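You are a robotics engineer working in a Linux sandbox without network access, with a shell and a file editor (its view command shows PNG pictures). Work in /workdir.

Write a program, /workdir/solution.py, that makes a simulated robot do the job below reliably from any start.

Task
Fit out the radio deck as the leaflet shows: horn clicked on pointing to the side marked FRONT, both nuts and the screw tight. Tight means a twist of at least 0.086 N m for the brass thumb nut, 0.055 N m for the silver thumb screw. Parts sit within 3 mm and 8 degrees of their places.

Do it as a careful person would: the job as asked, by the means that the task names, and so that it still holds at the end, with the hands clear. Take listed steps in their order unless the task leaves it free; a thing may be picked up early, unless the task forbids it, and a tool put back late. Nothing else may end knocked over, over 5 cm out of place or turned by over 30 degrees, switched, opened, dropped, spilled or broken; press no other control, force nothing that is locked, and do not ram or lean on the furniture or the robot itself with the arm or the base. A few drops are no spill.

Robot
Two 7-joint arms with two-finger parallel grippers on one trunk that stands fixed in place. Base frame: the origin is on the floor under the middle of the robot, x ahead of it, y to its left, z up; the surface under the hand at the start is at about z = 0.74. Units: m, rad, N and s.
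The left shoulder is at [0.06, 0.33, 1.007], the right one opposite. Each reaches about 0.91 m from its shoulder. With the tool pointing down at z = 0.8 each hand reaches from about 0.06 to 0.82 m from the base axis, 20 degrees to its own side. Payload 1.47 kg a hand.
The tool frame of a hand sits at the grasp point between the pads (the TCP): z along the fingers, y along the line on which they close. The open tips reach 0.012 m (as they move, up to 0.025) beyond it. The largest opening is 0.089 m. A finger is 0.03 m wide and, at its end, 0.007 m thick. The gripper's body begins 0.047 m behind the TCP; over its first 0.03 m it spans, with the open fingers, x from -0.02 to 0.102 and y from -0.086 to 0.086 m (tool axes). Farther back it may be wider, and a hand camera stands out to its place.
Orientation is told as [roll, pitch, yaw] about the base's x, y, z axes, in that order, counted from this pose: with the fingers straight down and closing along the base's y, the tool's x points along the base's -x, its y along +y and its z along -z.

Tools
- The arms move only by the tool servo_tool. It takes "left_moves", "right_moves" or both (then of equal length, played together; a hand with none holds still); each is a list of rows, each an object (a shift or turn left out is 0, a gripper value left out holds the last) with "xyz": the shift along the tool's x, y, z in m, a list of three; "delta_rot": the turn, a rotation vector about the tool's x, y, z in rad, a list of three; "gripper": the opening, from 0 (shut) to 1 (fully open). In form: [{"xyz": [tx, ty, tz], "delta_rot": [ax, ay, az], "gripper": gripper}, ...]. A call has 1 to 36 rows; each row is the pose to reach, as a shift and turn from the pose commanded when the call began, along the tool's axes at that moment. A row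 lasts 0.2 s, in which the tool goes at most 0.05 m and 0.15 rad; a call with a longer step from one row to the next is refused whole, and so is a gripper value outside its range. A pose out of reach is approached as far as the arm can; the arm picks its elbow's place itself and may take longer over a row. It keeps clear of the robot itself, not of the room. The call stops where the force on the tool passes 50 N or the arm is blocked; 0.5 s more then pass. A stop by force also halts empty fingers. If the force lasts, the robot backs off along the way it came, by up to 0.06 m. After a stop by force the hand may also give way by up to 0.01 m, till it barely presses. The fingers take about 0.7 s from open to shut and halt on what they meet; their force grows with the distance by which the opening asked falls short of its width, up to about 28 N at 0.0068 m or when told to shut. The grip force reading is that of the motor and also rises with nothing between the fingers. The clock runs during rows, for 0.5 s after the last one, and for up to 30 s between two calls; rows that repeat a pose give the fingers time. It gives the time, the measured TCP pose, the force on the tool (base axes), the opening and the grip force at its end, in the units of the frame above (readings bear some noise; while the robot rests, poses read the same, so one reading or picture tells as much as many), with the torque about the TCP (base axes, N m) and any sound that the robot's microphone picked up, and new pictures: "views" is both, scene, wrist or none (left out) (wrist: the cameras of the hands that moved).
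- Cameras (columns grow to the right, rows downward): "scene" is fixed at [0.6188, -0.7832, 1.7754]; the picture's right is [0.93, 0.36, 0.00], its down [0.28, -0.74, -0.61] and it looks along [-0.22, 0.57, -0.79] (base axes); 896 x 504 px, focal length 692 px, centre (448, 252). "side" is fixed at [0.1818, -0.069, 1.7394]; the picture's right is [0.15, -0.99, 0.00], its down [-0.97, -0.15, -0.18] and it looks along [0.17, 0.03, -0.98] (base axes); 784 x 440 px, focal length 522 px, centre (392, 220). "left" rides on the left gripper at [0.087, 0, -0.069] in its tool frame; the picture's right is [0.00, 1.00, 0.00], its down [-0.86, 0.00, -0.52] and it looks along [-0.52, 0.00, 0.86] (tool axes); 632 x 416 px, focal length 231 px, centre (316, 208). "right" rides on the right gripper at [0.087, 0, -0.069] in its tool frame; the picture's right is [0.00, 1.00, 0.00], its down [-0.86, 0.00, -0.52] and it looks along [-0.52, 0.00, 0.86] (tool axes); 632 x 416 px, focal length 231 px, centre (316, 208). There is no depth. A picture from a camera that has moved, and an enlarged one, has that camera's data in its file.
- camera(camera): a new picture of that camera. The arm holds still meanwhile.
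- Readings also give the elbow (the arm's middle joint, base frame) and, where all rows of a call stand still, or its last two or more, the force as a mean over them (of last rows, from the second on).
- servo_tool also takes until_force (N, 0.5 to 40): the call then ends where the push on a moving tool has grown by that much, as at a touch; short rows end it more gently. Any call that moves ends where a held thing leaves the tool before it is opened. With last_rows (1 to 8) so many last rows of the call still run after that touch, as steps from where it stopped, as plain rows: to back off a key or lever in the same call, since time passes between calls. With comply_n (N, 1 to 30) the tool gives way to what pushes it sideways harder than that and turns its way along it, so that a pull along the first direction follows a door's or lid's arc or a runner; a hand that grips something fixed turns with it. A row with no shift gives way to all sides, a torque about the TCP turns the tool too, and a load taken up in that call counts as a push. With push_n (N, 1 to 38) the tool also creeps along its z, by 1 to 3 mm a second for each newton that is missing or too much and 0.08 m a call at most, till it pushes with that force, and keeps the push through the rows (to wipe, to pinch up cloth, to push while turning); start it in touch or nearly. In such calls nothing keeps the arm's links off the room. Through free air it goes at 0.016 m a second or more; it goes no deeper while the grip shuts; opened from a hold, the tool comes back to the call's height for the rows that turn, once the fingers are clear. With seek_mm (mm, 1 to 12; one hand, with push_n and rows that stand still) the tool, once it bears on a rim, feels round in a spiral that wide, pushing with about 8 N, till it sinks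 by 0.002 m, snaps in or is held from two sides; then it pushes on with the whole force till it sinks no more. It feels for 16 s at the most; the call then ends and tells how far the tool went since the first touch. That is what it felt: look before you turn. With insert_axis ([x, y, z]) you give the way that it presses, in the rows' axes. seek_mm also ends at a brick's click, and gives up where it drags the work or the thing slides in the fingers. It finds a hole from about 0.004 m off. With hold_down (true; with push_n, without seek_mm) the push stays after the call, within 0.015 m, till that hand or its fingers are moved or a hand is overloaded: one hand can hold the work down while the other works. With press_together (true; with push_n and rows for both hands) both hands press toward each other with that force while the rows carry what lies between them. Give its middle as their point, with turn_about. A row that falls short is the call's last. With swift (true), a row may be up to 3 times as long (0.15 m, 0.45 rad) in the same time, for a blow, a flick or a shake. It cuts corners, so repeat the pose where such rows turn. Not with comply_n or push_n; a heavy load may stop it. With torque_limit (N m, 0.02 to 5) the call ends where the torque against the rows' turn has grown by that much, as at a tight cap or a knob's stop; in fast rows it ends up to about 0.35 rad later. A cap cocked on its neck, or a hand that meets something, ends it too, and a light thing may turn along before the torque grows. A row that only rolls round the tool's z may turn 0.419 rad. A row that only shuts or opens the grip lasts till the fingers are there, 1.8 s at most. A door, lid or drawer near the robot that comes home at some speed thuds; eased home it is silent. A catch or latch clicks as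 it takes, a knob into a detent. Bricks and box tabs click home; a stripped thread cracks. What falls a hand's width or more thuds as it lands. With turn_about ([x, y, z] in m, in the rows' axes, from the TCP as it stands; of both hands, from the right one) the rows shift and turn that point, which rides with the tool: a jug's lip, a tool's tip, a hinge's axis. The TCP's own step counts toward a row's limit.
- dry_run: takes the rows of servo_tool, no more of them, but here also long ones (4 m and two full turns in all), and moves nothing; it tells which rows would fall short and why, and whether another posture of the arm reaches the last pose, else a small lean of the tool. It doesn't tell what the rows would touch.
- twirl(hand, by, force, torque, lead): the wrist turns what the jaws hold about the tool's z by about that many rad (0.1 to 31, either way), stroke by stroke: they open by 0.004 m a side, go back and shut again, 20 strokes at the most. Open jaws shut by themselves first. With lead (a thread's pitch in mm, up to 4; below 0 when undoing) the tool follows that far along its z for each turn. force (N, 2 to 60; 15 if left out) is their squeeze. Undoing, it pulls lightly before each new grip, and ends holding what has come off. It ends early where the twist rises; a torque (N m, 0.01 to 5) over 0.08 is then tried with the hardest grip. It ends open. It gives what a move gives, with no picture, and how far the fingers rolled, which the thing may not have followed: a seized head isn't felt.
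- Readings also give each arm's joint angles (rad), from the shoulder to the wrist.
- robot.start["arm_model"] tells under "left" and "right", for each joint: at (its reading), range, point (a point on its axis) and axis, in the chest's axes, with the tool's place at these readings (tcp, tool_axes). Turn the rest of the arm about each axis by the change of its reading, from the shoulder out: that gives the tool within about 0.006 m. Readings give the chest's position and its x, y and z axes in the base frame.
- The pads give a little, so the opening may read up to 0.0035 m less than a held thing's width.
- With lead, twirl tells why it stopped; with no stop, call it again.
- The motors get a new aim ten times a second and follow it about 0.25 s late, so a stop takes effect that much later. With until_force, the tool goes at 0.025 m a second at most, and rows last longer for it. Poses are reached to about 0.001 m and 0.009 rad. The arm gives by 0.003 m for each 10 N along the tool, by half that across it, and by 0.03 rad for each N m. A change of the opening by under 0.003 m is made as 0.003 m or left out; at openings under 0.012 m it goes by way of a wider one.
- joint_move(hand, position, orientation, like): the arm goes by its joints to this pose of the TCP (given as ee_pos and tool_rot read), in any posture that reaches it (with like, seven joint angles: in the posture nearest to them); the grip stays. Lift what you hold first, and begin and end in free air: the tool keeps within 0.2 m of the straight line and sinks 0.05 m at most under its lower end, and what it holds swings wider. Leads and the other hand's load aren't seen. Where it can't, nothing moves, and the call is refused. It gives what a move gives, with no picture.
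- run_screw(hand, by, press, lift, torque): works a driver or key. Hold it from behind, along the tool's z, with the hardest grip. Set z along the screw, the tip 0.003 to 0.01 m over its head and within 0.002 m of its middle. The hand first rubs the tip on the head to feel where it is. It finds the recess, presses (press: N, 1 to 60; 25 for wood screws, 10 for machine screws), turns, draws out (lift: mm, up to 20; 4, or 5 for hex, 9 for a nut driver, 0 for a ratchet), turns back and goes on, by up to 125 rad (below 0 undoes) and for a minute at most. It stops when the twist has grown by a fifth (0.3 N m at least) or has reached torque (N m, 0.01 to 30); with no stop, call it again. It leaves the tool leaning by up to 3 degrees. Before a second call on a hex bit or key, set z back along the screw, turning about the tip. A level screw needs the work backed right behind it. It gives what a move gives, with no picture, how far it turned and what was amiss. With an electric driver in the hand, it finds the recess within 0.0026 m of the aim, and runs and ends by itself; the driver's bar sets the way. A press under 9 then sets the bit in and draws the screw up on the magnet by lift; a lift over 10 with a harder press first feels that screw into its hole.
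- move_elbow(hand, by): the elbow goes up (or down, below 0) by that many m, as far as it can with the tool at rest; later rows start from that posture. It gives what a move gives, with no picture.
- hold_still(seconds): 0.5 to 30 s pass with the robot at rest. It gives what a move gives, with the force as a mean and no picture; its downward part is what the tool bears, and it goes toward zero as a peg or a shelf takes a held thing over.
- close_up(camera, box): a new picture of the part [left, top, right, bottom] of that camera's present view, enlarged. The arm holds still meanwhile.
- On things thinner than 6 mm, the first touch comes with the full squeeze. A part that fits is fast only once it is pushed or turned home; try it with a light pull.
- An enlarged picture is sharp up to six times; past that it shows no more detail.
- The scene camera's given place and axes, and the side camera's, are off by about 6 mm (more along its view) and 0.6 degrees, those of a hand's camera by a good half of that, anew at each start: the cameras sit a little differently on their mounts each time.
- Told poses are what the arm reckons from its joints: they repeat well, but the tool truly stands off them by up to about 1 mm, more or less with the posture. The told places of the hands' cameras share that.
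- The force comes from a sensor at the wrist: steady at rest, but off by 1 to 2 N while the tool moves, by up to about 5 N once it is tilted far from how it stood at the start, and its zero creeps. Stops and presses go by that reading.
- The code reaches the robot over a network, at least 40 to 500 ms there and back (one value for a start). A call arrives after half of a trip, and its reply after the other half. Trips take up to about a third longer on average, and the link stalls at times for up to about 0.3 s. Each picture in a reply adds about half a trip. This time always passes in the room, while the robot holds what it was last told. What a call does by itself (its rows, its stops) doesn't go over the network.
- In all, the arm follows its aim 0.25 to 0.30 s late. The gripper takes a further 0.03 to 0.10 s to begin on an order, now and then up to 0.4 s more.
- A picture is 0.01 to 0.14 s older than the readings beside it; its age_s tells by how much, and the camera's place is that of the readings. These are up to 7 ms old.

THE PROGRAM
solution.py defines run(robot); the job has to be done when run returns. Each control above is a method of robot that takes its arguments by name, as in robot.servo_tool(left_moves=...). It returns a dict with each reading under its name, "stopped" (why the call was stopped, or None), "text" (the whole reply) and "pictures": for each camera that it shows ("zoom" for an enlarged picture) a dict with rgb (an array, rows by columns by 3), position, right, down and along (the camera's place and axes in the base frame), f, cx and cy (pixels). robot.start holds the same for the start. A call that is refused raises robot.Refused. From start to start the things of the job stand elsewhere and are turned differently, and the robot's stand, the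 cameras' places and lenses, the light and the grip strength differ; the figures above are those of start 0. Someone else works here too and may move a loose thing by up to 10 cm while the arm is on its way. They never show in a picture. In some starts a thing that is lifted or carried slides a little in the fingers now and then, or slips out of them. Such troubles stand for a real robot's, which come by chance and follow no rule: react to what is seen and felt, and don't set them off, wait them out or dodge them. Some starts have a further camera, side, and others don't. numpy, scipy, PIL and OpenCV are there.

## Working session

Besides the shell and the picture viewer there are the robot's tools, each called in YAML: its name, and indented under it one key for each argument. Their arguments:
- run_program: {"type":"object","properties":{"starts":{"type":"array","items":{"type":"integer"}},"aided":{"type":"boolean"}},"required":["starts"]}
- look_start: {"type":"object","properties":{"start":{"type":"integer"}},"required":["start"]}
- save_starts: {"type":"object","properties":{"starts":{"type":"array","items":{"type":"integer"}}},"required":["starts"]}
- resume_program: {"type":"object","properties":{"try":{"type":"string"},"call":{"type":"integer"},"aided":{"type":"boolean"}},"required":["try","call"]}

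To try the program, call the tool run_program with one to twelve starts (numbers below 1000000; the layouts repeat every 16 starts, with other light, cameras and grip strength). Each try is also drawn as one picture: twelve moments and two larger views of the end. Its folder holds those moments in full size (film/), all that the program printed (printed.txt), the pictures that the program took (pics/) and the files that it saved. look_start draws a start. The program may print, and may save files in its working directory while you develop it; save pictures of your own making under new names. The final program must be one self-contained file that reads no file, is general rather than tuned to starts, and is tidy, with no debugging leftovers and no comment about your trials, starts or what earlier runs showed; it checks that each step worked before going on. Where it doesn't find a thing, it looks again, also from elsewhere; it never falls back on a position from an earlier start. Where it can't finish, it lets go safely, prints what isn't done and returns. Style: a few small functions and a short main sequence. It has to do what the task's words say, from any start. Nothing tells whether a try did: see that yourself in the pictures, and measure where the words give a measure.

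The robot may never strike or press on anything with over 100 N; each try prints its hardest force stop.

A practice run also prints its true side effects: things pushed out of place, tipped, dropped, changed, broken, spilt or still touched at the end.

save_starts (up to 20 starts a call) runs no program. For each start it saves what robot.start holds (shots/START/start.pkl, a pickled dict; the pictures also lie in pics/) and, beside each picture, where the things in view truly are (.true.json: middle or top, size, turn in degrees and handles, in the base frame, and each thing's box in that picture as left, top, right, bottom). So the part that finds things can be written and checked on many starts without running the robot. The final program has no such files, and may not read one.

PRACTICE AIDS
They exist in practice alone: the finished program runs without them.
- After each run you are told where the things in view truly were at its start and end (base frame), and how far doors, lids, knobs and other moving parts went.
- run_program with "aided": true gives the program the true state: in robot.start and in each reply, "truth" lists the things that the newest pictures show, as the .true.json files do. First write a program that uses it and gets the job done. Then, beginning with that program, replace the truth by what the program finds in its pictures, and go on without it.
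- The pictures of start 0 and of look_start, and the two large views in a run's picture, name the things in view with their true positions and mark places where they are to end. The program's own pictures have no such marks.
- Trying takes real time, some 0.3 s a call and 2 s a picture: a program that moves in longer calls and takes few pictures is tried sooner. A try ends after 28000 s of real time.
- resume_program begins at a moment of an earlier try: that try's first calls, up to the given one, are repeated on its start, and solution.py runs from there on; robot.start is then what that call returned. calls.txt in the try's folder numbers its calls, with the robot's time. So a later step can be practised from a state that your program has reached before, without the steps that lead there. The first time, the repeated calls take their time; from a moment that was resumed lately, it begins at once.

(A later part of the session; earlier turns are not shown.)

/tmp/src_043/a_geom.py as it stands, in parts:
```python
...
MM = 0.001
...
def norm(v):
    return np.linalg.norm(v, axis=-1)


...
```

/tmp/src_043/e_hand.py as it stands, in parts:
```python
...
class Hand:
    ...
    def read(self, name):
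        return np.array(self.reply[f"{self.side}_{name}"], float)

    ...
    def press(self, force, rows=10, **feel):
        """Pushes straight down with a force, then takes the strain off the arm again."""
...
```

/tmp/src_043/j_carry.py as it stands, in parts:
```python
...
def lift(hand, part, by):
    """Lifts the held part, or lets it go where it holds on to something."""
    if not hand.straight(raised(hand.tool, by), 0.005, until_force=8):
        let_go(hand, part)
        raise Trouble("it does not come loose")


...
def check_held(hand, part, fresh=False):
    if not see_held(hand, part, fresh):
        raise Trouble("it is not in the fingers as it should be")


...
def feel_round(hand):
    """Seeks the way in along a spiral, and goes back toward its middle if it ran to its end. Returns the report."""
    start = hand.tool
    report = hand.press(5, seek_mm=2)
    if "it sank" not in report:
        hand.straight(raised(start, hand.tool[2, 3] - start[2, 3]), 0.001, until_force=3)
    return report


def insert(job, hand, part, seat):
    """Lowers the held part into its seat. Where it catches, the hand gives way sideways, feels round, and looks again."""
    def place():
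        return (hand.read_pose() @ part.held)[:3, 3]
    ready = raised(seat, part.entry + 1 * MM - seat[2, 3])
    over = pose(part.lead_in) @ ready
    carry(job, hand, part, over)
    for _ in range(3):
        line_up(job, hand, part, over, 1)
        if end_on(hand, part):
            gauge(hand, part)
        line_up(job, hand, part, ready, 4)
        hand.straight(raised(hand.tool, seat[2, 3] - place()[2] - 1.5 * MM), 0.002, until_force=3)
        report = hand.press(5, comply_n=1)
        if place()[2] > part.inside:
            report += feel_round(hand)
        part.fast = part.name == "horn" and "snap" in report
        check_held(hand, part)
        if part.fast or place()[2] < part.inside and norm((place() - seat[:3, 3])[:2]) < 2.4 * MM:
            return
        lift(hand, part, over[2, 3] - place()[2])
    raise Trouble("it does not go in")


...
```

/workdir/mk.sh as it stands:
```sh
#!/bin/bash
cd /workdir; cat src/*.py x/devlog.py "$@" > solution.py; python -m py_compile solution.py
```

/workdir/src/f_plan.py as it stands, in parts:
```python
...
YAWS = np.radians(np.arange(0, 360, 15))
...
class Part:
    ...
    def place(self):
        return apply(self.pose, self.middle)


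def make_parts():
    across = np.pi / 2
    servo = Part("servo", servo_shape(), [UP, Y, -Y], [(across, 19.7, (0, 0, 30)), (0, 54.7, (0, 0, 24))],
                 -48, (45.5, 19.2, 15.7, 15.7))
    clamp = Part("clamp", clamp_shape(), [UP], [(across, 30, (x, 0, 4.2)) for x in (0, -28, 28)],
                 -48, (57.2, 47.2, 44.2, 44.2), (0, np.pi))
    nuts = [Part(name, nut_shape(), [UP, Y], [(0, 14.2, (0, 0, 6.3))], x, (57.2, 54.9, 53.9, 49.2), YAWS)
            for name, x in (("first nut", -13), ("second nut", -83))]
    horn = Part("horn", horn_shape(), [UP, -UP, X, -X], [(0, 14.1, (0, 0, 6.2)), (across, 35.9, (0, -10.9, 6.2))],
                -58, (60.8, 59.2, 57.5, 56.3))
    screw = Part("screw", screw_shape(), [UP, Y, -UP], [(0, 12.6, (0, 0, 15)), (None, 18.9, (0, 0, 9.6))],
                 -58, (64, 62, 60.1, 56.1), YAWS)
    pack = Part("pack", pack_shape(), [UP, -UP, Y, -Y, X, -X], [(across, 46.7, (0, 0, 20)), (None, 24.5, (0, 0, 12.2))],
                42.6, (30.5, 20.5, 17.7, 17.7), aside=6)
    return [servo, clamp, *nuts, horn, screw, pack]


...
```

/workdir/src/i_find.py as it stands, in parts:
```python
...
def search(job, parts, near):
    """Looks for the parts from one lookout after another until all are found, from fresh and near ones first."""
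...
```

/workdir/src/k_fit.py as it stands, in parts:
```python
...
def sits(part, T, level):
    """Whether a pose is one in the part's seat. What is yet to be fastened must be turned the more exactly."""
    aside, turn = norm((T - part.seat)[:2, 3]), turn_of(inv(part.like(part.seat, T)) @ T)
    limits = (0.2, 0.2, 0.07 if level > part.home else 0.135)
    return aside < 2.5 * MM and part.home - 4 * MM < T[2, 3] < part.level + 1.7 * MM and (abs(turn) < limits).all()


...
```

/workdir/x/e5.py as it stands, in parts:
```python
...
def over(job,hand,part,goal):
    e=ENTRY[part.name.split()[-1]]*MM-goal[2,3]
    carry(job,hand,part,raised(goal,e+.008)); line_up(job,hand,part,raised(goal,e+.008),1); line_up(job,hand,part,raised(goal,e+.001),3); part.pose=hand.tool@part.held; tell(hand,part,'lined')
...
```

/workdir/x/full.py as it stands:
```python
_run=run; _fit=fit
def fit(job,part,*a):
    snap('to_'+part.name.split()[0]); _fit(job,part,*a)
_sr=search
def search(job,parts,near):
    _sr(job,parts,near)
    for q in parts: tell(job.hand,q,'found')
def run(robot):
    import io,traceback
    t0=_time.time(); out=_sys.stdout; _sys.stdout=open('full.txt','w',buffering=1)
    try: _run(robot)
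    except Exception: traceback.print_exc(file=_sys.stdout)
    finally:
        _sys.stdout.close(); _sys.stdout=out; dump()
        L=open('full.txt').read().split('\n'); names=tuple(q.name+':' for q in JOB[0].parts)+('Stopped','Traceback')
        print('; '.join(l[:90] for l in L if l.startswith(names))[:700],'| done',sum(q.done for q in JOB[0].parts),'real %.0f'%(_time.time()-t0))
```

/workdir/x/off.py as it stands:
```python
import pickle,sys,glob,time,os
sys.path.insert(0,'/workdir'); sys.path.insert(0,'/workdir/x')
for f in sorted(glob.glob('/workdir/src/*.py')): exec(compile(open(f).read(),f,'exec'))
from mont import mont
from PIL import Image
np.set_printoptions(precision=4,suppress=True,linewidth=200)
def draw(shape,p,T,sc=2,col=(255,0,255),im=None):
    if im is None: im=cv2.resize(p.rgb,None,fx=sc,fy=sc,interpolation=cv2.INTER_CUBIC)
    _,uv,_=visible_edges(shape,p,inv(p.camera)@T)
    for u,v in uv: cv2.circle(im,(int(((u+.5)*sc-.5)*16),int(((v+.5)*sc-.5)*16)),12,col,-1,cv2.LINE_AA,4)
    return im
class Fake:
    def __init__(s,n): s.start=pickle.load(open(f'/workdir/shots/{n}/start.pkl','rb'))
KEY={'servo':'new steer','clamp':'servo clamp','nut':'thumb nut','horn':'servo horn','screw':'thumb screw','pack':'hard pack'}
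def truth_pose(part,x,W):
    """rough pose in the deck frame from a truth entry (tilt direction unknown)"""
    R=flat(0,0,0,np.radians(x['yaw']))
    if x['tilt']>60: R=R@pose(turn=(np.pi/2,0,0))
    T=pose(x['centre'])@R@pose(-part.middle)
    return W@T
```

resume_program:
  try: "043_start46"
  call: 658
  aided: true

```text
start 46: the program ran to its end; ended at 1172 s after 47 calls; force stops 0; side effects: none; picture: runs/044_start46/film.png
truly, at the start (base frame, m): new steering servo middle [0.249, 0.182, 0.762], turned -173.0 degrees; blue servo clamp middle [0.455, 0.166, 0.76], turned -90.0 degrees; yellow hard pack middle [0.296, -0.106, 0.762], turned 83.0 degrees; brass thumb nut middle [0.377, 0.227, 0.754], turned -63.0 degrees; brass thumb nut middle [0.376, 0.1, 0.754], turned 164.0 degrees; red servo horn middle [0.445, 0.084, 0.754], turned 154.0 degrees; silver thumb screw middle [0.36, -0.211, 0.756], turned 121.0 degrees; radio deck middle [0.41, -0.05, 0.778], turned -90.0 degrees; radio deck leaflet middle [0.643, -0.096, 0.873], turned -88.0 degrees; green parts board middle [0.41, -0.05, 0.749], turned -90.0 degrees; yellow tool chest middle [0.405, 0.365, 0.764], turned -90.0 degrees; white cool box lid middle [0.485, 0.38, 0.757], turned -90.0 degrees; beige tent roll middle [0.312, 0.37, 0.761], turned -90.0 degrees; red fire extinguisher middle [0.41, 0.435, 0.774], turned -90.0 degrees; green jerry can middle [0.325, 0.448, 0.774], turned -90.0 degrees; blue cool box middle [0.485, 0.48, 0.765], turned -90.0 degrees
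truly, at the end (base frame, m): new steering servo middle [0.409, -0.002, 0.788], turned -89.0 degrees; blue servo clamp middle [0.409, -0.002, 0.797], turned -90.0 degrees; yellow hard pack middle [0.409, -0.092, 0.78], turned -89.0 degrees; brass thumb nut middle [0.409, -0.036, 0.804], turned -91.0 degrees; brass thumb nut middle [0.408, 0.034, 0.804], turned 153.0 degrees; red servo horn middle [0.397, 0.008, 0.81], turned -90.0 degrees; silver thumb screw middle [0.408, 0.008, 0.817], turned 66.0 degrees; radio deck middle [0.409, -0.049, 0.778], turned -89.0 degrees; green parts board middle [0.411, -0.05, 0.749], turned -90.0 degrees; radio deck leaflet middle [0.643, -0.096, 0.873], turned -88.0 degrees; red jerry can middle [0.325, 0.5, 0.774], turned -90.0 degrees; green jerry can middle [0.325, 0.448, 0.774], turned -90.0 degrees; white gas bottle middle [0.41, 0.498, 0.772], turned -90.0 degrees; red fire extinguisher middle [0.41, 0.435, 0.774], turned -90.0 degrees; beige tent roll middle [0.312, 0.37, 0.761], turned -90.0 degrees; yellow tool chest middle [0.405, 0.365, 0.764], turned -90.0 degrees
take right lean42 spot[0.  3.2] [674] pack est [ 35.06 -45.09  14.95] r[39.  -1.  -0.7] | true-est [-0.3 -0.6  1.1] yaw -0 tilt 40 #2
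    until_force [676] t 1145.0 tool [ 28.8 -70.1  45. ] F [-0.8  0.6 -0.4] T [-0.11 -0.13 -0.07] w 0.0569 
    until_force [678] t 1148.0 part [ 35.5 -45.7  39.7] F [ 0.   0.6 -2.5] T [-0.09 -0.02 -0.08] w 0.0468 
    until_force [698] t 1164.2 part [44.1 -0.1 31. ] F [-0.6 -0.4 -2.2] T [-0.09 -0.05  0.  ] w 0.0468 stopped in row 2 (right hand): touch
    push_n,comply_n [699] t 1166.8 part [43.8 -0.4 17.1] F [-0.8 -0.2  2.5] T [-0.3   0.06 -0.02] w 0.0468 
measure [705] pack est [43.58 -0.41 17.08] r[-0.1 -0.3 -0.1] | true-est [-1.3 -0.5  1.3] yaw -0 tilt 0 #16
```

```bash
cd /workdir; python x/m.py 043_start49:list:545:575 x; python x/m.py 043_start49:114-123 x 5 320; sed -n '563,571p' runs/043_start49/calls.txt; grep -h -A2 "push_n,comply_n.*w 0.012" runs/04[3]*/full.txt runs/037*/full.txt | grep -E "push_n|measure" | cut -c1-120
```

```text
113:recognise@546 114:see_held@551 115:see_held@555 116:see_deck@556 117:see_held@558 118:see_deck@559 119:see_held@561 120:see_deck@562 121:see_held@566 122:see_deck@569 123:measure@570 124:see_deck@575 
563 931.6 s servo_tool
564 934.3 s servo_tool
565 935.3 s servo_tool
566 935.4 s close_up
567 936.9 s servo_tool
568 938.4 s servo_tool
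569 938.5 s close_up
570 938.8 s close_up
571 940.2 s servo_tool
    push_n,comply_n [605] t 1063.7 part [-58.7   0.3  59.1] F [-0.9  0.7  5.3] T [-0.08  0.04  0.04] w 0.012 
measure [611] screw est [-58.87   0.06  59.81] r[-0.1  0.1 90. ] | true-est [-0.   0.1 -1.3] yaw 169 tilt 0 #126
    push_n,comply_n [584] t 1079.0 part [-58.4  -0.4  59. ] F [1.5 0.5 3.8] T [0.16 0.14 0.13] w 0.0121 
measure [590] screw est [-57.51  -0.12  60.1 ] r[ -0.1  -0.1 -90.2] | true-est [-0.2  0.1 -1.1] yaw 12 tilt 0 #127
    push_n,comply_n [568] t 913.9 part [-58.6   0.1  59.3] F [-1.   0.5  5.1] T [-0.01 -0.17 -0.12] w 0.0125 
measure [574] screw est [-58.27   0.22  60.  ] r[ -0.   -0.2 -45.2] | true-est [-1.4  0.4 -0.7] yaw 32 tilt 0 #119
    push_n,comply_n [585] t 924.2 part [-58.7  -0.7  58. ] F [ 0.7 -0.2  4.3] T [-0.07  0.07  0.  ] w 0.0125 
measure [591] screw est [-57.78   0.06  60.52] r[  0.1  -0.  -59.8] | true-est [-0.5 -0.2 -1.6] yaw 34 tilt 0 #132
    push_n,comply_n [578] t 1093.5 part [-58.1   0.1  59.2] F [0.3 0.7 4.3] T [-0.05  0.06  0.07] w 0.0121 
measure [584] screw est [-58.05   0.14  60.29] r[ -0.1  -0.2 -90.2] | true-est [-0.9 -0.4 -1.4] yaw -11 tilt 0 #124
    push_n,comply_n [577] t 944.7 part [-58.1   0.1  59.3] F [-0.6  1.1  4.6] T [-0.07 -0.03 -0.06] w 0.012 
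measure [583] screw est [-57.42   0.21  60.32] r[ -0.1  -0.2 -90.3] | true-est [-0.9 -0.  -0.8] yaw 12 tilt 0 #126
    push_n,comply_n [594] t 1156.3 part [-58.    0.8  59.4] F [-1.1 -1.7  7. ] T [ 0.03 -0.19  0.08] w 0.0122 
measure [600] screw est [-57.61   0.3   60.07] r[  -0.    -0.1 -180. ] | true-est [-0.7 -0.9 -0.8] yaw -100 tilt 0 #125
    push_n,comply_n [571] t 956.7 part [-57.8  -0.5  60.3] F [ 0.9 -1.9  4.7] T [0.02 0.16 0.22] w 0.0125 
measure [577] screw est [-57.84  -0.22  60.  ] r[ -0.   -0.1 -90.2] | true-est [ 0.4 -0.5 -0.7] yaw -8 tilt 0 #115
    push_n,comply_n [585] t 909.5 part [-57.7  -0.   61.1] F [0.4 0.4 4.5] T [-0.1   0.06 -0.03] w 0.0121 
measure [591] screw est [-58.04  -0.01  59.55] r[ 0.1 -0.  75.2] | true-est [ 1.5  0.1 -0.8] yaw 155 tilt 0 #129
    push_n,comply_n [568] t 1109.0 part [-58.1   0.4  59.1] F [-0.3  0.7  4.6] T [ 0.21 -0.01  0.  ] w 0.012 
measure [574] screw est [-57.75   0.08  60.19] r[ -0.1  -0.1 -90.7] | true-est [-0.1 -0.7 -1. ] yaw 5 tilt 0 #118
    push_n,comply_n [765] t 1370.8 part [-57.7   1.4  63.6] F [-2.7  0.4  3.9] T [-0.07 -0.27 -0.13] w 0.0123 
    push_n,seek_mm [767] t 1382.5 part [-56.4   2.3  59.1] F [-3.   0.1  1.7] T [-0.09 -0.27 -0.1 ] w 0.0123 the right t
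measure [772] screw est [-57.78   1.19  59.54] r[  0.   0. -47.] | true-est [-0.2  1.3 -0.5] yaw 51 tilt 0 #187
    push_n,comply_n [564] t 934.3 part [-58.3   0.8  61.2] F [-0.1  0.   5.3] T [-0.03  0.01 -0.01] w 0.0122 
measure [570] screw est None #123
measure [576] screw est None #125
    push_n,comply_n [653] t 1070.2 part [-58.9  -0.8  59.4] F [ 1.5 -0.3  4.4] T [0.26 0.19 0.07] w 0.0122 
measure [659] screw est [-57.97  -0.17  60.17] r[ -0.1  -0.2 -90.4] | true-est [-0.5 -1.1 -1.3] yaw -35 tilt 0 #149
```

View /workdir/v/a.png

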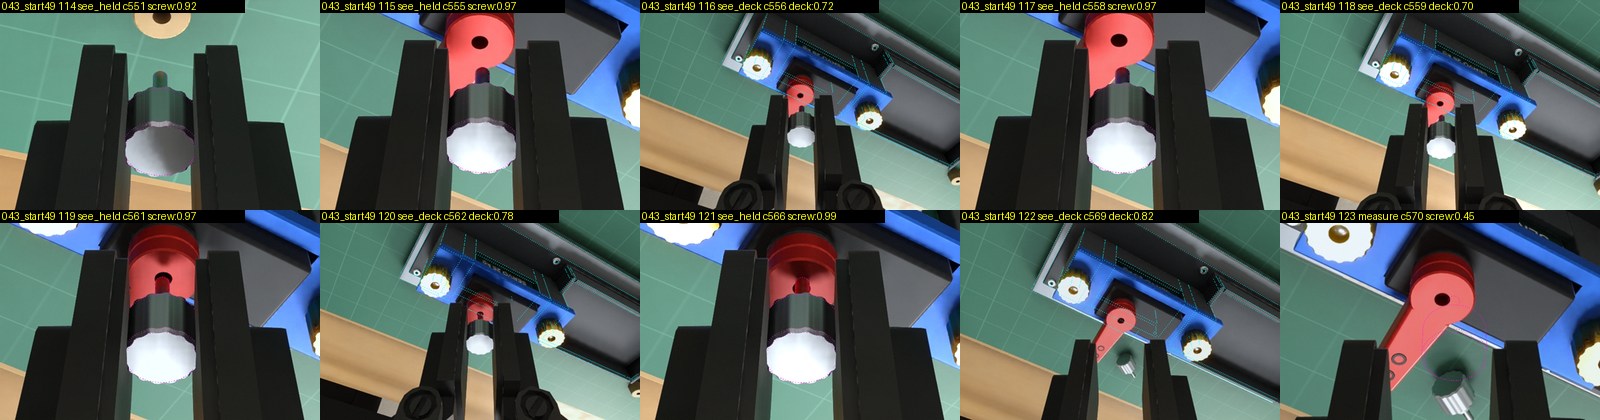

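```bash
cd /workdir; python - <<'E'
import glob,re,collections
D=collections.defaultdict(list)
for f in sorted(glob.glob('runs/04[3]*/full.txt')+glob.glob('runs/037*/full.txt')):
    cur=None
    for l in open(f):
        if l.startswith('SNAP'): cur=l.split()[1]
        m=re.search(r'push_n,(comply_n|seek_mm) .* part \[ *(\S+) +(\S+) +(\S+) *\]',l)
        if m: D[cur].append(('s' if m.group(1)=='seek_mm' else '')+m.group(4).rstrip(']'))
for k,v in D.items(): print(k,' '.join(v))
E
```

```text
to_clamp 44.5 47.2 s45. 44.8 54.2 s54.3 54.2 s44.5 53.7 s44.6 44.4 44.9 44.7 54.1 s54. 44.6 53.7 s44.4 44.2 53.6 s44.5 50.1 s44.8 54.2 s44.6 45.1 43.9 44.
to_first 53.7 54.9 53.5 53.8 54.1 53.3 52.8 52.8 53.4 52.9 53.6 52.8 55.4 s55.8 55.7 s55.7 55.3 s55.2 54. 53.6
to_horn 58.1 59.6 s57.3 60. 59.9 s57.7 60.3 s57.6 59.5 s56.8 57.3 58.4 58.5 58. 57.6 59.9 s57.3 57.6 57.2 57.3 57.6 60.3
to_pack 27.2 s17.5 18.7 17.6 17.8 17.7 17.2 17. 17.9 19.3 17.8 18. 17.3 17.7 17.6 17.1 17.5 17.2
to_servo 16.8 s16.5 18.4 s15.2 15.6 15.8 15.8 15.4 17.1 15.7 15.2 15.6 16.5 15.5 15.7
to_second 52.7 54. 53.8 53.3 52.9 53.4 54. 53.4 54.5 53.4 53.5 53.6 53.8
to_screw 59.1 59. 59.3 58. 59.2 59.3 59.4 60.3 61.1 59.1 63.6 s59.1 61.2 59.4
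```

```bash
cd /workdir; python - <<'E'
p='src/j_carry.py'; s=open(p).read()
old=s[s.index("        report = hand.press(5, comply_n=1)"):s.index("        lift(hand, part, over[2, 3] - place()[2])")]
new='''        report = hand.press(5, comply_n=1)
        if place()[2] > part.inside:
            report += feel_round(hand)
        part.fast = part.name == "horn" and "snap" in report
        centred = norm((place() - seat[:3, 3])[:2]) < 2.4 * MM
        check_held(hand, part)
        if part.fast or centred and place()[2] < part.inside + 1.4 * MM * ("held from two sides" in report):
            return
'''
s=s.replace(old,new).replace('if "it sank" not in report:','if "held from two sides" not in report:'); open(p,'w').write(s)
p='src/f_plan.py'; s=open(p).read()
s=s.replace("-58, (64, 62, 60.1, 56.1), YAWS)","-58, (64, 60.6, 60.1, 56.1), YAWS)"); open(p,'w').write(s)
p='src/k_fit.py'; s=open(p).read()
s=s.replace("part.home - 4 * MM < T[2, 3]","part.home - 6 * MM < T[2, 3]"); open(p,'w').write(s)
E
grep -h "seek_mm" runs/0[34]*/full.txt | sed 's/.*| stopped/stopped/; s/.*went since.*/timeout/' | sort | uniq -c; grep -n "inside" src/*.py | grep -v "picture.inside\|def inside"
```

```text
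      8 stopped in row 10 (left hand): it sank and bears again, or is held from two sides
     19 stopped in row 10 (right hand): it sank and bears again, or is held from two sides
     37 timeout
src/f_plan.py:41:        self.entry, self.inside, self.level, self.home = np.array(levels) * MM
src/j_carry.py:220:        if place()[2] > part.inside:
src/j_carry.py:225:        if part.fast or centred and place()[2] < part.inside + 1.4 * MM * ("held from two sides" in report):
```

```bash
cd /workdir; ./mk.sh x/full.py; python -c "import solution"; rm -rf /tmp/src_045; cp -r src /tmp/src_045
```

```text
(no output)
```

run_program:
  starts: [50,51,52,53,54,55,56,57,58,59,60,61]
  aided: true

```text
start 50: the program ran to its end; ended at 1408 s after 723 calls; force stops 0; side effects: none; picture: runs/045_start50/film.png
truly, at the start (base frame, m): new steering servo middle [0.708, 0.004, 0.772], turned 113.0 degrees; blue servo clamp middle [0.655, 0.166, 0.76], turned -90.0 degrees; yellow hard pack middle [0.476, -0.071, 0.759], turned 23.0 degrees; brass thumb nut middle [0.565, 0.22, 0.754], turned -90.0 degrees; brass thumb nut middle [0.565, 0.165, 0.754], turned -90.0 degrees; red servo horn middle [0.661, 0.085, 0.754], turned -90.0 degrees; silver thumb screw middle [0.581, -0.234, 0.756], turned -23.0 degrees; radio deck middle [0.61, -0.05, 0.778], turned -90.0 degrees; beige tent roll middle [0.512, 0.37, 0.761], turned -90.0 degrees; green parts board middle [0.61, -0.05, 0.749], turned -90.0 degrees; yellow tool chest middle [0.605, 0.365, 0.764], turned -90.0 degrees; green jerry can middle [0.525, 0.448, 0.774], turned -90.0 degrees; red fire extinguisher middle [0.61, 0.435, 0.774], turned -90.0 degrees; white cool box lid middle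 [0.685, 0.38, 0.757], turned -90.0 degrees
truly, at the end (base frame, m): new steering servo middle [0.61, -0.001, 0.788], turned -89.0 degrees; blue servo clamp middle [0.61, -0.001, 0.797], turned -90.0 degrees; yellow hard pack middle [0.609, -0.091, 0.78], turned -89.0 degrees; brass thumb nut middle [0.61, -0.036, 0.804], turned -126.0 degrees; brass thumb nut middle [0.609, 0.034, 0.804], turned -99.0 degrees; red servo horn middle [0.598, 0.009, 0.81], turned -87.0 degrees; silver thumb screw middle [0.609, 0.009, 0.817], turned 82.0 degrees; red jerry can middle [0.525, 0.5, 0.774], turned -90.0 degrees; green jerry can middle [0.525, 0.448, 0.774], turned -90.0 degrees; beige tent roll middle [0.512, 0.37, 0.761], turned -90.0 degrees; white gas bottle middle [0.61, 0.498, 0.772], turned -90.0 degrees; red fire extinguisher middle [0.61, 0.435, 0.774], turned -90.0 degrees; yellow tool chest middle [0.605, 0.365, 0.764], turned -90.0 degrees; roof rack middle [0.6, 0.671, 0.785], turned -90.0 degrees; beige parts board middle [0.6, 0.67, 0.749], turned -90.0 degrees; blue cool box middle [0.685, 0.48, 0.765], turned -90.0 degrees
first nut: it does not come tight; screw: it is not all the way down | done 7 real 2359

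start 51: the program ran to its end; ended at 1344 s after 704 calls; force stops 0; side effects: none; picture: runs/045_start51/film.png
truly, at the start (base frame, m): new steering servo middle [0.506, -0.039, 0.772], turned -99.0 degrees; blue servo clamp middle [0.455, 0.166, 0.76], turned -90.0 degrees; yellow hard pack middle [0.271, -0.171, 0.759], turned -179.0 degrees; brass thumb nut middle [0.367, 0.195, 0.754], turned 96.0 degrees; brass thumb nut middle [0.365, 0.165, 0.754], turned -90.0 degrees; red servo horn middle [0.461, 0.085, 0.754], turned -90.0 degrees; silver thumb screw middle [0.352, -0.172, 0.756], turned 151.0 degrees; radio deck middle [0.41, -0.05, 0.778], turned -90.0 degrees; green parts board middle [0.41, -0.05, 0.749], turned -90.0 degrees; radio deck leaflet middle [0.635, -0.049, 0.873], turned -89.0 degrees; yellow tool chest middle [0.405, 0.365, 0.764], turned -90.0 degrees
truly, at the end (base frame, m): new steering servo middle [0.41, -0.002, 0.788], turned -90.0 degrees; blue servo clamp middle [0.41, -0.002, 0.797], turned -90.0 degrees; yellow hard pack middle [0.409, -0.091, 0.78], turned -90.0 degrees; brass thumb nut middle [0.41, -0.036, 0.804], turned 59.0 degrees; brass thumb nut middle [0.41, 0.034, 0.804], turned -93.0 degrees; red servo horn middle [0.399, 0.008, 0.81], turned -89.0 degrees; silver thumb screw middle [0.41, 0.008, 0.817], turned 89.0 degrees; red jerry can middle [0.325, 0.5, 0.774], turned -90.0 degrees; green jerry can middle [0.325, 0.448, 0.774], turned -90.0 degrees; white gas bottle middle [0.41, 0.498, 0.772], turned -90.0 degrees; red fire extinguisher middle [0.41, 0.435, 0.774], turned -90.0 degrees; beige tent roll middle [0.312, 0.37, 0.761], turned -90.0 degrees; yellow tool chest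 middle [0.405, 0.365, 0.764], turned -90.0 degrees; blue cool box middle [0.485, 0.48, 0.765], turned -90.0 degrees; roof rack middle [0.4, 0.671, 0.785], turned -90.0 degrees; white cool box lid middle [0.485, 0.38, 0.757], turned -90.0 degrees
 | done 7 real 2209

start 52: the program ran to its end; ended at 1139 s after 672 calls; force stops 0; side effects: none; picture: runs/045_start52/film.png
truly, at the start (base frame, m): new steering servo middle [0.797, -0.071, 0.772], turned 39.0 degrees; blue servo clamp middle [0.755, 0.266, 0.76], turned -90.0 degrees; yellow hard pack middle [0.686, -0.217, 0.762], turned 0.0 degrees; brass thumb nut middle [0.665, 0.32, 0.754], turned -90.0 degrees; brass thumb nut middle [0.673, 0.21, 0.754], turned 0.0 degrees; red servo horn middle [0.761, 0.185, 0.754], turned -90.0 degrees; silver thumb screw middle [0.672, -0.121, 0.756], turned 114.0 degrees; red jerry can middle [0.625, 0.6, 0.774], turned -90.0 degrees; green jerry can middle [0.625, 0.548, 0.774], turned -90.0 degrees; beige tent roll middle [0.612, 0.47, 0.761], turned -90.0 degrees; white gas bottle middle [0.71, 0.598, 0.772], turned -90.0 degrees; roof rack middle [0.7, 0.771, 0.785], turned -90.0 degrees; red fire extinguisher middle [0.71, 0.535, 0.774], turned -90.0 degrees; beige parts board middle [0.7, 0.77, 0.749], turned -90.0 degrees; yellow tool chest middle [0.705, 0.465, 0.764], turned -90.0 degrees; blue cool box middle [0.785, 0.58, 0.765], turned -90.0 degrees
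truly, at the end (base frame, m): new steering servo middle [0.71, 0.099, 0.788], turned -90.0 degrees; blue servo clamp middle [0.71, 0.099, 0.797], turned -89.0 degrees; yellow hard pack middle [0.71, 0.008, 0.78], turned -89.0 degrees; brass thumb nut middle [0.71, 0.064, 0.804], turned -123.0 degrees; brass thumb nut middle [0.709, 0.134, 0.804], turned -9.0 degrees; red servo horn middle [0.699, 0.109, 0.81], turned -92.0 degrees; silver thumb screw middle [0.71, 0.109, 0.817], turned 79.0 degrees; beige tent roll middle [0.612, 0.47, 0.761], turned -90.0 degrees; green jerry can middle [0.625, 0.548, 0.774], turned -90.0 degrees; red jerry can middle [0.625, 0.6, 0.774], turned -90.0 degrees
 | done 7 real 1800

start 53: the program ran to its end; ended at 1442 s after 797 calls; force stops 0; side effects: none; picture: runs/045_start53/film.png
truly, at the start (base frame, m): new steering servo middle [0.509, 0.248, 0.772], turned 154.0 degrees; blue servo clamp middle [0.505, 0.166, 0.76], turned -90.0 degrees; yellow hard pack middle [0.369, -0.274, 0.762], turned -52.0 degrees; brass thumb nut middle [0.299, 0.243, 0.744], turned 130.0 degrees; brass thumb nut middle [0.415, 0.165, 0.754], turned -90.0 degrees; red servo horn middle [0.498, 0.089, 0.755], turned 133.0 degrees; silver thumb screw middle [0.41, -0.19, 0.761], turned -90.0 degrees; radio deck leaflet middle [0.69, -0.033, 0.873], turned -91.0 degrees; radio deck middle [0.46, -0.05, 0.778], turned -90.0 degrees; green parts board middle [0.46, -0.05, 0.749], turned -90.0 degrees; yellow tool chest middle [0.455, 0.365, 0.764], turned -90.0 degrees; beige tent roll middle [0.362, 0.37, 0.761], turned -90.0 degrees; white cool box lid middle [0.535, 0.38, 0.757], turned -90.0 degrees; red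 fire extinguisher middle [0.46, 0.435, 0.774], turned -90.0 degrees; green jerry can middle [0.375, 0.448, 0.774], turned -90.0 degrees; red jerry can middle [0.375, 0.5, 0.774], turned -90.0 degrees
truly, at the end (base frame, m): new steering servo middle [0.458, -0.002, 0.788], turned -90.0 degrees; blue servo clamp middle [0.459, -0.002, 0.797], turned -90.0 degrees; yellow hard pack middle [0.459, -0.092, 0.78], turned -89.0 degrees; brass thumb nut middle [0.458, 0.033, 0.804], turned -158.0 degrees; brass thumb nut middle [0.459, -0.037, 0.804], turned -137.0 degrees; red servo horn middle [0.447, 0.008, 0.81], turned -86.0 degrees; silver thumb screw middle [0.458, 0.008, 0.817], turned -77.0 degrees; red jerry can middle [0.375, 0.5, 0.774], turned -90.0 degrees; green jerry can middle [0.375, 0.448, 0.774], turned -90.0 degrees; white gas bottle middle [0.46, 0.498, 0.772], turned -90.0 degrees; red fire extinguisher middle [0.46, 0.435, 0.774], turned -90.0 degrees; beige tent roll middle [0.362, 0.37, 0.761], turned -90.0 degrees; yellow tool chest middle [0.455, 0.365, 0.764], turned -90.0 degrees; roof rack middle [0.45, 0.671, 0.785], turned -90.0 degrees; blue cool box middle [0.535, 0.48, 0.765], turned -90.0 degrees; beige parts board middle [0.45, 0.67, 0.749], turned -90.0 degrees
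horn: it does not go in | done 7 real 2545

start 54: the program ran to its end; ended at 1191 s after 675 calls; force stops 0; side effects: none; picture: runs/045_start54/film.png
truly, at the start (base frame, m): new steering servo middle [0.306, -0.201, 0.772], turned -167.0 degrees; blue servo clamp middle [0.455, 0.166, 0.76], turned -90.0 degrees; yellow hard pack middle [0.266, -0.045, 0.758], turned -112.0 degrees; brass thumb nut middle [0.258, 0.239, 0.744], turned 131.0 degrees; brass thumb nut middle [0.365, 0.165, 0.754], turned -90.0 degrees; red servo horn middle [0.442, 0.084, 0.754], turned 66.0 degrees; silver thumb screw middle [0.349, -0.259, 0.756], turned -91.0 degrees; radio deck middle [0.41, -0.05, 0.778], turned -90.0 degrees; green parts board middle [0.41, -0.05, 0.749], turned -90.0 degrees; radio deck leaflet middle [0.645, -0.14, 0.873], turned -92.0 degrees
truly, at the end (base frame, m): new steering servo middle [0.409, -0.002, 0.788], turned -90.0 degrees; blue servo clamp middle [0.41, -0.002, 0.797], turned -90.0 degrees; yellow hard pack middle [0.409, -0.092, 0.78], turned -90.0 degrees; brass thumb nut middle [0.409, 0.034, 0.804], turned 132.0 degrees; brass thumb nut middle [0.409, -0.036, 0.804], turned -113.0 degrees; red servo horn middle [0.398, 0.009, 0.81], turned -92.0 degrees; silver thumb screw middle [0.409, 0.008, 0.817], turned 79.0 degrees; red jerry can middle [0.325, 0.5, 0.774], turned -90.0 degrees; green jerry can middle [0.325, 0.448, 0.774], turned -90.0 degrees; white gas bottle middle [0.41, 0.498, 0.772], turned -90.0 degrees; red fire extinguisher middle [0.41, 0.435, 0.774], turned -90.0 degrees; beige tent roll middle [0.312, 0.37, 0.761], turned -90.0 degrees; yellow tool chest middle [0.405,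 0.365, 0.764], turned -90.0 degrees; blue cool box middle [0.485, 0.48, 0.765], turned -90.0 degrees; roof rack middle [0.4, 0.671, 0.785], turned -90.0 degrees; white cool box lid middle [0.485, 0.38, 0.757], turned -90.0 degrees
 | done 7 real 2034

start 55: the program ran to its end; ended at 1367 s after 689 calls; force stops 0; side effects: none; picture: runs/045_start55/film.png
truly, at the start (base frame, m): new steering servo middle [0.251, -0.126, 0.762], turned 131.0 degrees; blue servo clamp middle [0.455, 0.116, 0.76], turned -90.0 degrees; yellow hard pack middle [0.393, -0.395, 0.762], turned 150.0 degrees; brass thumb nut middle [0.365, 0.17, 0.754], turned -90.0 degrees; brass thumb nut middle [0.365, 0.115, 0.754], turned -90.0 degrees; red servo horn middle [0.461, 0.035, 0.754], turned -90.0 degrees; silver thumb screw middle [0.345, -0.245, 0.756], turned -169.0 degrees; radio deck middle [0.41, -0.1, 0.778], turned -90.0 degrees; radio deck leaflet middle [0.639, -0.103, 0.873], turned -91.0 degrees; green parts board middle [0.41, -0.1, 0.749], turned -90.0 degrees; yellow tool chest middle [0.405, 0.315, 0.764], turned -90.0 degrees; white cool box lid middle [0.485, 0.33, 0.757], turned -90.0 degrees; beige tent roll middle [0.312, 0.32, 0.761], turned -90.0 degrees; red fire extinguisher middle [0.41, 0.385, 0.774], turned -90.0 degrees; green jerry can middle [0.325, 0.398, 0.774], turned -90.0 degrees
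truly, at the end (base frame, m): new steering servo middle [0.408, -0.052, 0.788], turned -90.0 degrees; blue servo clamp middle [0.408, -0.052, 0.797], turned -90.0 degrees; yellow hard pack middle [0.408, -0.143, 0.78], turned -90.0 degrees; brass thumb nut middle [0.408, -0.087, 0.804], turned -153.0 degrees; brass thumb nut middle [0.408, -0.017, 0.804], turned -160.0 degrees; red servo horn middle [0.397, -0.042, 0.81], turned -86.0 degrees; silver thumb screw middle [0.408, -0.042, 0.817], turned -117.0 degrees; red jerry can middle [0.325, 0.45, 0.774], turned -90.0 degrees; green jerry can middle [0.325, 0.398, 0.774], turned -90.0 degrees; white gas bottle middle [0.41, 0.448, 0.772], turned -90.0 degrees; red fire extinguisher middle [0.41, 0.385, 0.774], turned -90.0 degrees; roof rack middle [0.4, 0.621, 0.785], turned -90.0 degrees; beige parts board middle [0.4, 0.62, 0.749], turned -90.0 degrees; blue cool box middle [0.485, 0.43, 0.765], turned -90.0 degrees; beige tent roll middle [0.312, 0.32, 0.761], turned -90.0 degrees; yellow tool chest middle [0.405, 0.315, 0.764], turned -90.0 degrees
 | done 7 real 2392

start 56: the program ran to its end; ended at 1172 s after 659 calls; force stops 0; side effects: none; picture: runs/045_start56/film.png
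truly, at the start (base frame, m): new steering servo middle [0.318, 0.041, 0.772], turned 149.0 degrees; blue servo clamp middle [0.455, 0.166, 0.76], turned -90.0 degrees; yellow hard pack middle [0.27, -0.204, 0.758], turned -122.0 degrees; brass thumb nut middle [0.371, 0.247, 0.754], turned -56.0 degrees; brass thumb nut middle [0.365, 0.165, 0.754], turned -90.0 degrees; red servo horn middle [0.461, 0.085, 0.754], turned -90.0 degrees; silver thumb screw middle [0.349, -0.097, 0.756], turned -66.0 degrees; radio deck middle [0.41, -0.05, 0.778], turned -90.0 degrees; radio deck leaflet middle [0.647, -0.043, 0.873], turned -89.0 degrees; green parts board middle [0.41, -0.05, 0.749], turned -90.0 degrees; yellow tool chest middle [0.405, 0.365, 0.764], turned -90.0 degrees; white cool box lid middle [0.485, 0.38, 0.757], turned -90.0 degrees; beige tent roll middle [0.312, 0.37, 0.761], turned -90.0 degrees; red fire extinguisher middle [0.41, 0.435, 0.774], turned -90.0 degrees; green jerry can middle [0.325, 0.448, 0.774], turned -90.0 degrees
truly, at the end (base frame, m): new steering servo middle [0.409, -0.002, 0.788], turned -90.0 degrees; blue servo clamp middle [0.41, -0.002, 0.797], turned -90.0 degrees; yellow hard pack middle [0.409, -0.091, 0.78], turned -90.0 degrees; brass thumb nut middle [0.409, 0.034, 0.804], turned -63.0 degrees; brass thumb nut middle [0.409, -0.036, 0.804], turned -112.0 degrees; red servo horn middle [0.398, 0.008, 0.81], turned -90.0 degrees; silver thumb screw middle [0.409, 0.008, 0.817], turned -65.0 degrees; red jerry can middle [0.325, 0.5, 0.774], turned -90.0 degrees; green jerry can middle [0.325, 0.448, 0.774], turned -90.0 degrees; white gas bottle middle [0.41, 0.498, 0.772], turned -90.0 degrees; red fire extinguisher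 middle [0.41, 0.435, 0.774], turned -90.0 degrees; beige tent roll middle [0.312, 0.37, 0.761], turned -90.0 degrees; yellow tool chest middle [0.405, 0.365, 0.764], turned -90.0 degrees; blue cool box middle [0.485, 0.48, 0.765], turned -90.0 degrees; roof rack middle [0.4, 0.671, 0.785], turned -90.0 degrees; white cool box lid middle [0.485, 0.38, 0.757], turned -90.0 degrees
 | done 7 real 2022

start 57: the program ran to its end; ended at 1247 s after 640 calls; force stops 0; side effects: none; picture: runs/045_start57/film.png
truly, at the start (base frame, m): new steering servo middle [0.604, 0.06, 0.772], turned 170.0 degrees; blue servo clamp middle [0.755, 0.266, 0.76], turned -90.0 degrees; yellow hard pack middle [0.74, -0.201, 0.762], turned 136.0 degrees; brass thumb nut middle [0.665, 0.32, 0.754], turned -90.0 degrees; brass thumb nut middle [0.646, 0.244, 0.754], turned 170.0 degrees; red servo horn middle [0.761, 0.185, 0.754], turned -90.0 degrees; silver thumb screw middle [0.66, -0.09, 0.761], turned -90.0 degrees
truly, at the end (base frame, m): new steering servo middle [0.71, 0.099, 0.788], turned -90.0 degrees; blue servo clamp middle [0.71, 0.099, 0.797], turned -90.0 degrees; yellow hard pack middle [0.71, 0.008, 0.78], turned -90.0 degrees; brass thumb nut middle [0.71, 0.064, 0.804], turned -120.0 degrees; brass thumb nut middle [0.709, 0.134, 0.804], turned 160.0 degrees; red servo horn middle [0.699, 0.109, 0.81], turned -89.0 degrees; silver thumb screw middle [0.71, 0.109, 0.817], turned -91.0 degrees; beige tent roll middle [0.612, 0.47, 0.761], turned -90.0 degrees; green jerry can middle [0.625, 0.548, 0.774], turned -90.0 degrees; red jerry can middle [0.625, 0.6, 0.774], turned -90.0 degrees
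 | done 7 real 1957

start 58: the program ran to its end; ended at 1554 s after 786 calls; force stops 0; side effects: none; picture: runs/045_start58/film.png
truly, at the start (base frame, m): new steering servo middle [0.355, 0.208, 0.762], turned -77.0 degrees; blue servo clamp middle [0.555, 0.166, 0.76], turned -90.0 degrees; yellow hard pack middle [0.575, -0.353, 0.762], turned 158.0 degrees; brass thumb nut middle [0.476, 0.203, 0.754], turned -147.0 degrees; brass thumb nut middle [0.463, 0.123, 0.754], turned 114.0 degrees; red servo horn middle [0.541, 0.089, 0.754], turned -18.0 degrees; silver thumb screw middle [0.477, -0.175, 0.756], turned -17.0 degrees; radio deck middle [0.51, -0.05, 0.778], turned -90.0 degrees; green parts board middle [0.51, -0.05, 0.749], turned -90.0 degrees; beige tent roll middle [0.412, 0.37, 0.761], turned -90.0 degrees; yellow tool chest middle [0.505, 0.365, 0.764], turned -90.0 degrees
truly, at the end (base frame, m): new steering servo middle [0.51, 0.0, 0.788], turned -90.0 degrees; blue servo clamp middle [0.51, 0.0, 0.797], turned -90.0 degrees; yellow hard pack middle [0.509, -0.091, 0.78], turned -90.0 degrees; brass thumb nut middle [0.51, -0.036, 0.804], turned 167.0 degrees; brass thumb nut middle [0.51, 0.034, 0.804], turned 37.0 degrees; red servo horn middle [0.499, 0.01, 0.81], turned -91.0 degrees; silver thumb screw middle [0.51, 0.01, 0.817], turned 167.0 degrees; red jerry can middle [0.425, 0.5, 0.774], turned -90.0 degrees; green jerry can middle [0.425, 0.448, 0.774], turned -90.0 degrees; beige tent roll middle [0.412, 0.37, 0.761], turned -90.0 degrees; white gas bottle middle [0.51, 0.498, 0.772], turned -90.0 degrees; red fire extinguisher middle [0.51, 0.435, 0.774], turned -90.0 degrees; yellow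 tool chest middle [0.505, 0.365, 0.764], turned -90.0 degrees; roof rack middle [0.5, 0.671, 0.785], turned -90.0 degrees; blue cool box middle [0.585, 0.48, 0.765], turned -90.0 degrees; beige parts board middle [0.5, 0.67, 0.749], turned -90.0 degrees
servo: it slipped in the fingers; servo: it slipped in the fingers; second nut: it does not come tight | done 7 real 2701

start 59: the program ran to its end; ended at 1160 s after 663 calls; force stops 0; side effects: none; picture: runs/045_start59/film.png
truly, at the start (base frame, m): new steering servo middle [0.335, -0.257, 0.768], turned -155.0 degrees; blue servo clamp middle [0.505, 0.116, 0.76], turned -90.0 degrees; yellow hard pack middle [0.425, -0.39, 0.762], turned -6.0 degrees; brass thumb nut middle [0.413, 0.179, 0.754], turned 14.0 degrees; brass thumb nut middle [0.433, 0.118, 0.754], turned -18.0 degrees; red servo horn middle [0.508, 0.052, 0.754], turned -81.0 degrees; silver thumb screw middle [0.42, -0.265, 0.756], turned -126.0 degrees; radio deck middle [0.46, -0.1, 0.778], turned -90.0 degrees; green parts board middle [0.46, -0.1, 0.749], turned -90.0 degrees; radio deck leaflet middle [0.686, -0.095, 0.873], turned -90.0 degrees; yellow tool chest middle [0.455, 0.315, 0.764], turned -90.0 degrees; beige tent roll middle [0.362, 0.32, 0.761], turned -90.0 degrees; white cool box lid middle [0.535, 0.33, 0.757], turned -90.0 degrees
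truly, at the end (base frame, m): new steering servo middle [0.46, -0.051, 0.788], turned -90.0 degrees; blue servo clamp middle [0.46, -0.051, 0.797], turned -90.0 degrees; yellow hard pack middle [0.459, -0.142, 0.78], turned -90.0 degrees; brass thumb nut middle [0.459, -0.086, 0.804], turned -35.0 degrees; brass thumb nut middle [0.459, -0.016, 0.804], turned -68.0 degrees; red servo horn middle [0.449, -0.042, 0.81], turned -85.0 degrees; silver thumb screw middle [0.46, -0.041, 0.817], turned -90.0 degrees; red jerry can middle [0.375, 0.45, 0.774], turned -90.0 degrees; green jerry can middle [0.375, 0.398, 0.774], turned -90.0 degrees; white gas bottle middle [0.46, 0.448, 0.772], turned -90.0 degrees; red fire extinguisher middle [0.46, 0.385, 0.774], turned -90.0 degrees; roof rack middle [0.45, 0.621, 0.785], turned -90.0 degrees; beige tent roll middle [0.362, 0.32, 0.761], turned -90.0 degrees; beige parts board middle [0.45, 0.62, 0.749], turned -90.0 degrees; blue cool box middle [0.535, 0.43, 0.765], turned -90.0 degrees; yellow tool chest middle [0.455, 0.315, 0.764], turned -90.0 degrees
 | done 7 real 1934

start 60: the program ran to its end; ended at 1317 s after 710 calls; force stops 0; side effects: none; picture: runs/045_start60/film.png
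truly, at the start (base frame, m): new steering servo middle [0.48, 0.237, 0.772], turned -178.0 degrees; blue servo clamp middle [0.455, 0.166, 0.76], turned -90.0 degrees; yellow hard pack middle [0.321, -0.288, 0.762], turned 171.0 degrees; brass thumb nut middle [0.267, 0.241, 0.744], turned -77.0 degrees; brass thumb nut middle [0.365, 0.165, 0.754], turned -90.0 degrees; red servo horn middle [0.429, 0.082, 0.754], turned 162.0 degrees; silver thumb screw middle [0.386, -0.224, 0.756], turned 46.0 degrees; radio deck leaflet middle [0.641, -0.099, 0.873], turned -88.0 degrees; radio deck middle [0.41, -0.05, 0.778], turned -90.0 degrees; green parts board middle [0.41, -0.05, 0.749], turned -90.0 degrees; yellow tool chest middle [0.405, 0.365, 0.764], turned -90.0 degrees; white cool box lid middle [0.485, 0.38, 0.757], turned -90.0 degrees; beige tent roll middle [0.312, 0.37, 0.761], turned -90.0 degrees; red fire extinguisher middle [0.41, 0.435, 0.774], turned -90.0 degrees; green jerry can middle [0.325, 0.448, 0.774], turned -90.0 degrees; blue cool box middle [0.485, 0.48, 0.765], turned -90.0 degrees
truly, at the end (base frame, m): new steering servo middle [0.408, 0.0, 0.788], turned -90.0 degrees; blue servo clamp middle [0.408, 0.0, 0.797], turned -90.0 degrees; yellow hard pack middle [0.409, -0.091, 0.78], turned -89.0 degrees; brass thumb nut middle [0.408, 0.034, 0.804], turned -29.0 degrees; brass thumb nut middle [0.409, -0.036, 0.804], turned -120.0 degrees; red servo horn middle [0.397, 0.009, 0.81], turned -89.0 degrees; silver thumb screw middle [0.408, 0.01, 0.817], turned -78.0 degrees; red jerry can middle [0.325, 0.5, 0.774], turned -90.0 degrees; green jerry can middle [0.325, 0.448, 0.774], turned -90.0 degrees; white gas bottle middle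 [0.41, 0.498, 0.772], turned -90.0 degrees; red fire extinguisher middle [0.41, 0.435, 0.774], turned -90.0 degrees; beige tent roll middle [0.312, 0.37, 0.761], turned -90.0 degrees; yellow tool chest middle [0.405, 0.365, 0.764], turned -90.0 degrees; blue cool box middle [0.485, 0.48, 0.765], turned -90.0 degrees; roof rack middle [0.4, 0.671, 0.785], turned -90.0 degrees; white cool box lid middle [0.485, 0.38, 0.757], turned -90.0 degrees
 | done 7 real 2193

start 61: the program ran to its end; ended at 1180 s after 660 calls; force stops 0; side effects: none; picture: runs/045_start61/film.png
truly, at the start (base frame, m): new steering servo middle [0.302, 0.078, 0.762], turned 98.0 degrees; blue servo clamp middle [0.505, 0.116, 0.76], turned -90.0 degrees; yellow hard pack middle [0.432, -0.347, 0.762], turned -88.0 degrees; brass thumb nut middle [0.402, 0.17, 0.754], turned 1.0 degrees; brass thumb nut middle [0.407, 0.056, 0.754], turned -166.0 degrees; red servo horn middle [0.511, 0.035, 0.754], turned -90.0 degrees; silver thumb screw middle [0.389, -0.176, 0.756], turned 140.0 degrees; yellow tool chest middle [0.455, 0.315, 0.764], turned -90.0 degrees; radio deck middle [0.46, -0.1, 0.778], turned -90.0 degrees; white cool box lid middle [0.535, 0.33, 0.757], turned -90.0 degrees; beige tent roll middle [0.362, 0.32, 0.761], turned -90.0 degrees; green parts board middle [0.46, -0.1, 0.749], turned -90.0 degrees; radio deck leaflet middle [0.686, -0.121, 0.873], turned -89.0 degrees; red fire extinguisher middle [0.46, 0.385, 0.774], turned -90.0 degrees; green jerry can middle [0.375, 0.398, 0.774], turned -90.0 degrees; blue cool box middle [0.535, 0.43, 0.765], turned -90.0 degrees
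truly, at the end (base frame, m): new steering servo middle [0.459, -0.051, 0.788], turned -89.0 degrees; blue servo clamp middle [0.459, -0.051, 0.797], turned -89.0 degrees; yellow hard pack middle [0.459, -0.142, 0.78], turned -89.0 degrees; brass thumb nut middle [0.459, -0.086, 0.804], turned -43.0 degrees; brass thumb nut middle [0.458, -0.016, 0.804], turned -158.0 degrees; red servo horn middle [0.448, -0.041, 0.81], turned -88.0 degrees; silver thumb screw middle [0.459, -0.041, 0.817], turned -96.0 degrees; red jerry can middle [0.375, 0.45, 0.774], turned -90.0 degrees; green jerry can middle [0.375, 0.398, 0.774], turned -90.0 degrees; white gas bottle middle [0.46, 0.448, 0.772], turned -90.0 degrees; roof rack middle [0.45, 0.621, 0.785], turned -90.0 degrees; red fire extinguisher middle [0.46, 0.385, 0.774], turned -90.0 degrees; beige tent roll middle [0.362, 0.32, 0.761], turned -90.0 degrees; beige parts board middle [0.45, 0.62, 0.749], turned -90.0 degrees; blue cool box middle [0.535, 0.43, 0.765], turned -90.0 degrees; yellow tool chest middle [0.455, 0.315, 0.764], turned -90.0 degrees
 | done 7 real 1917
```

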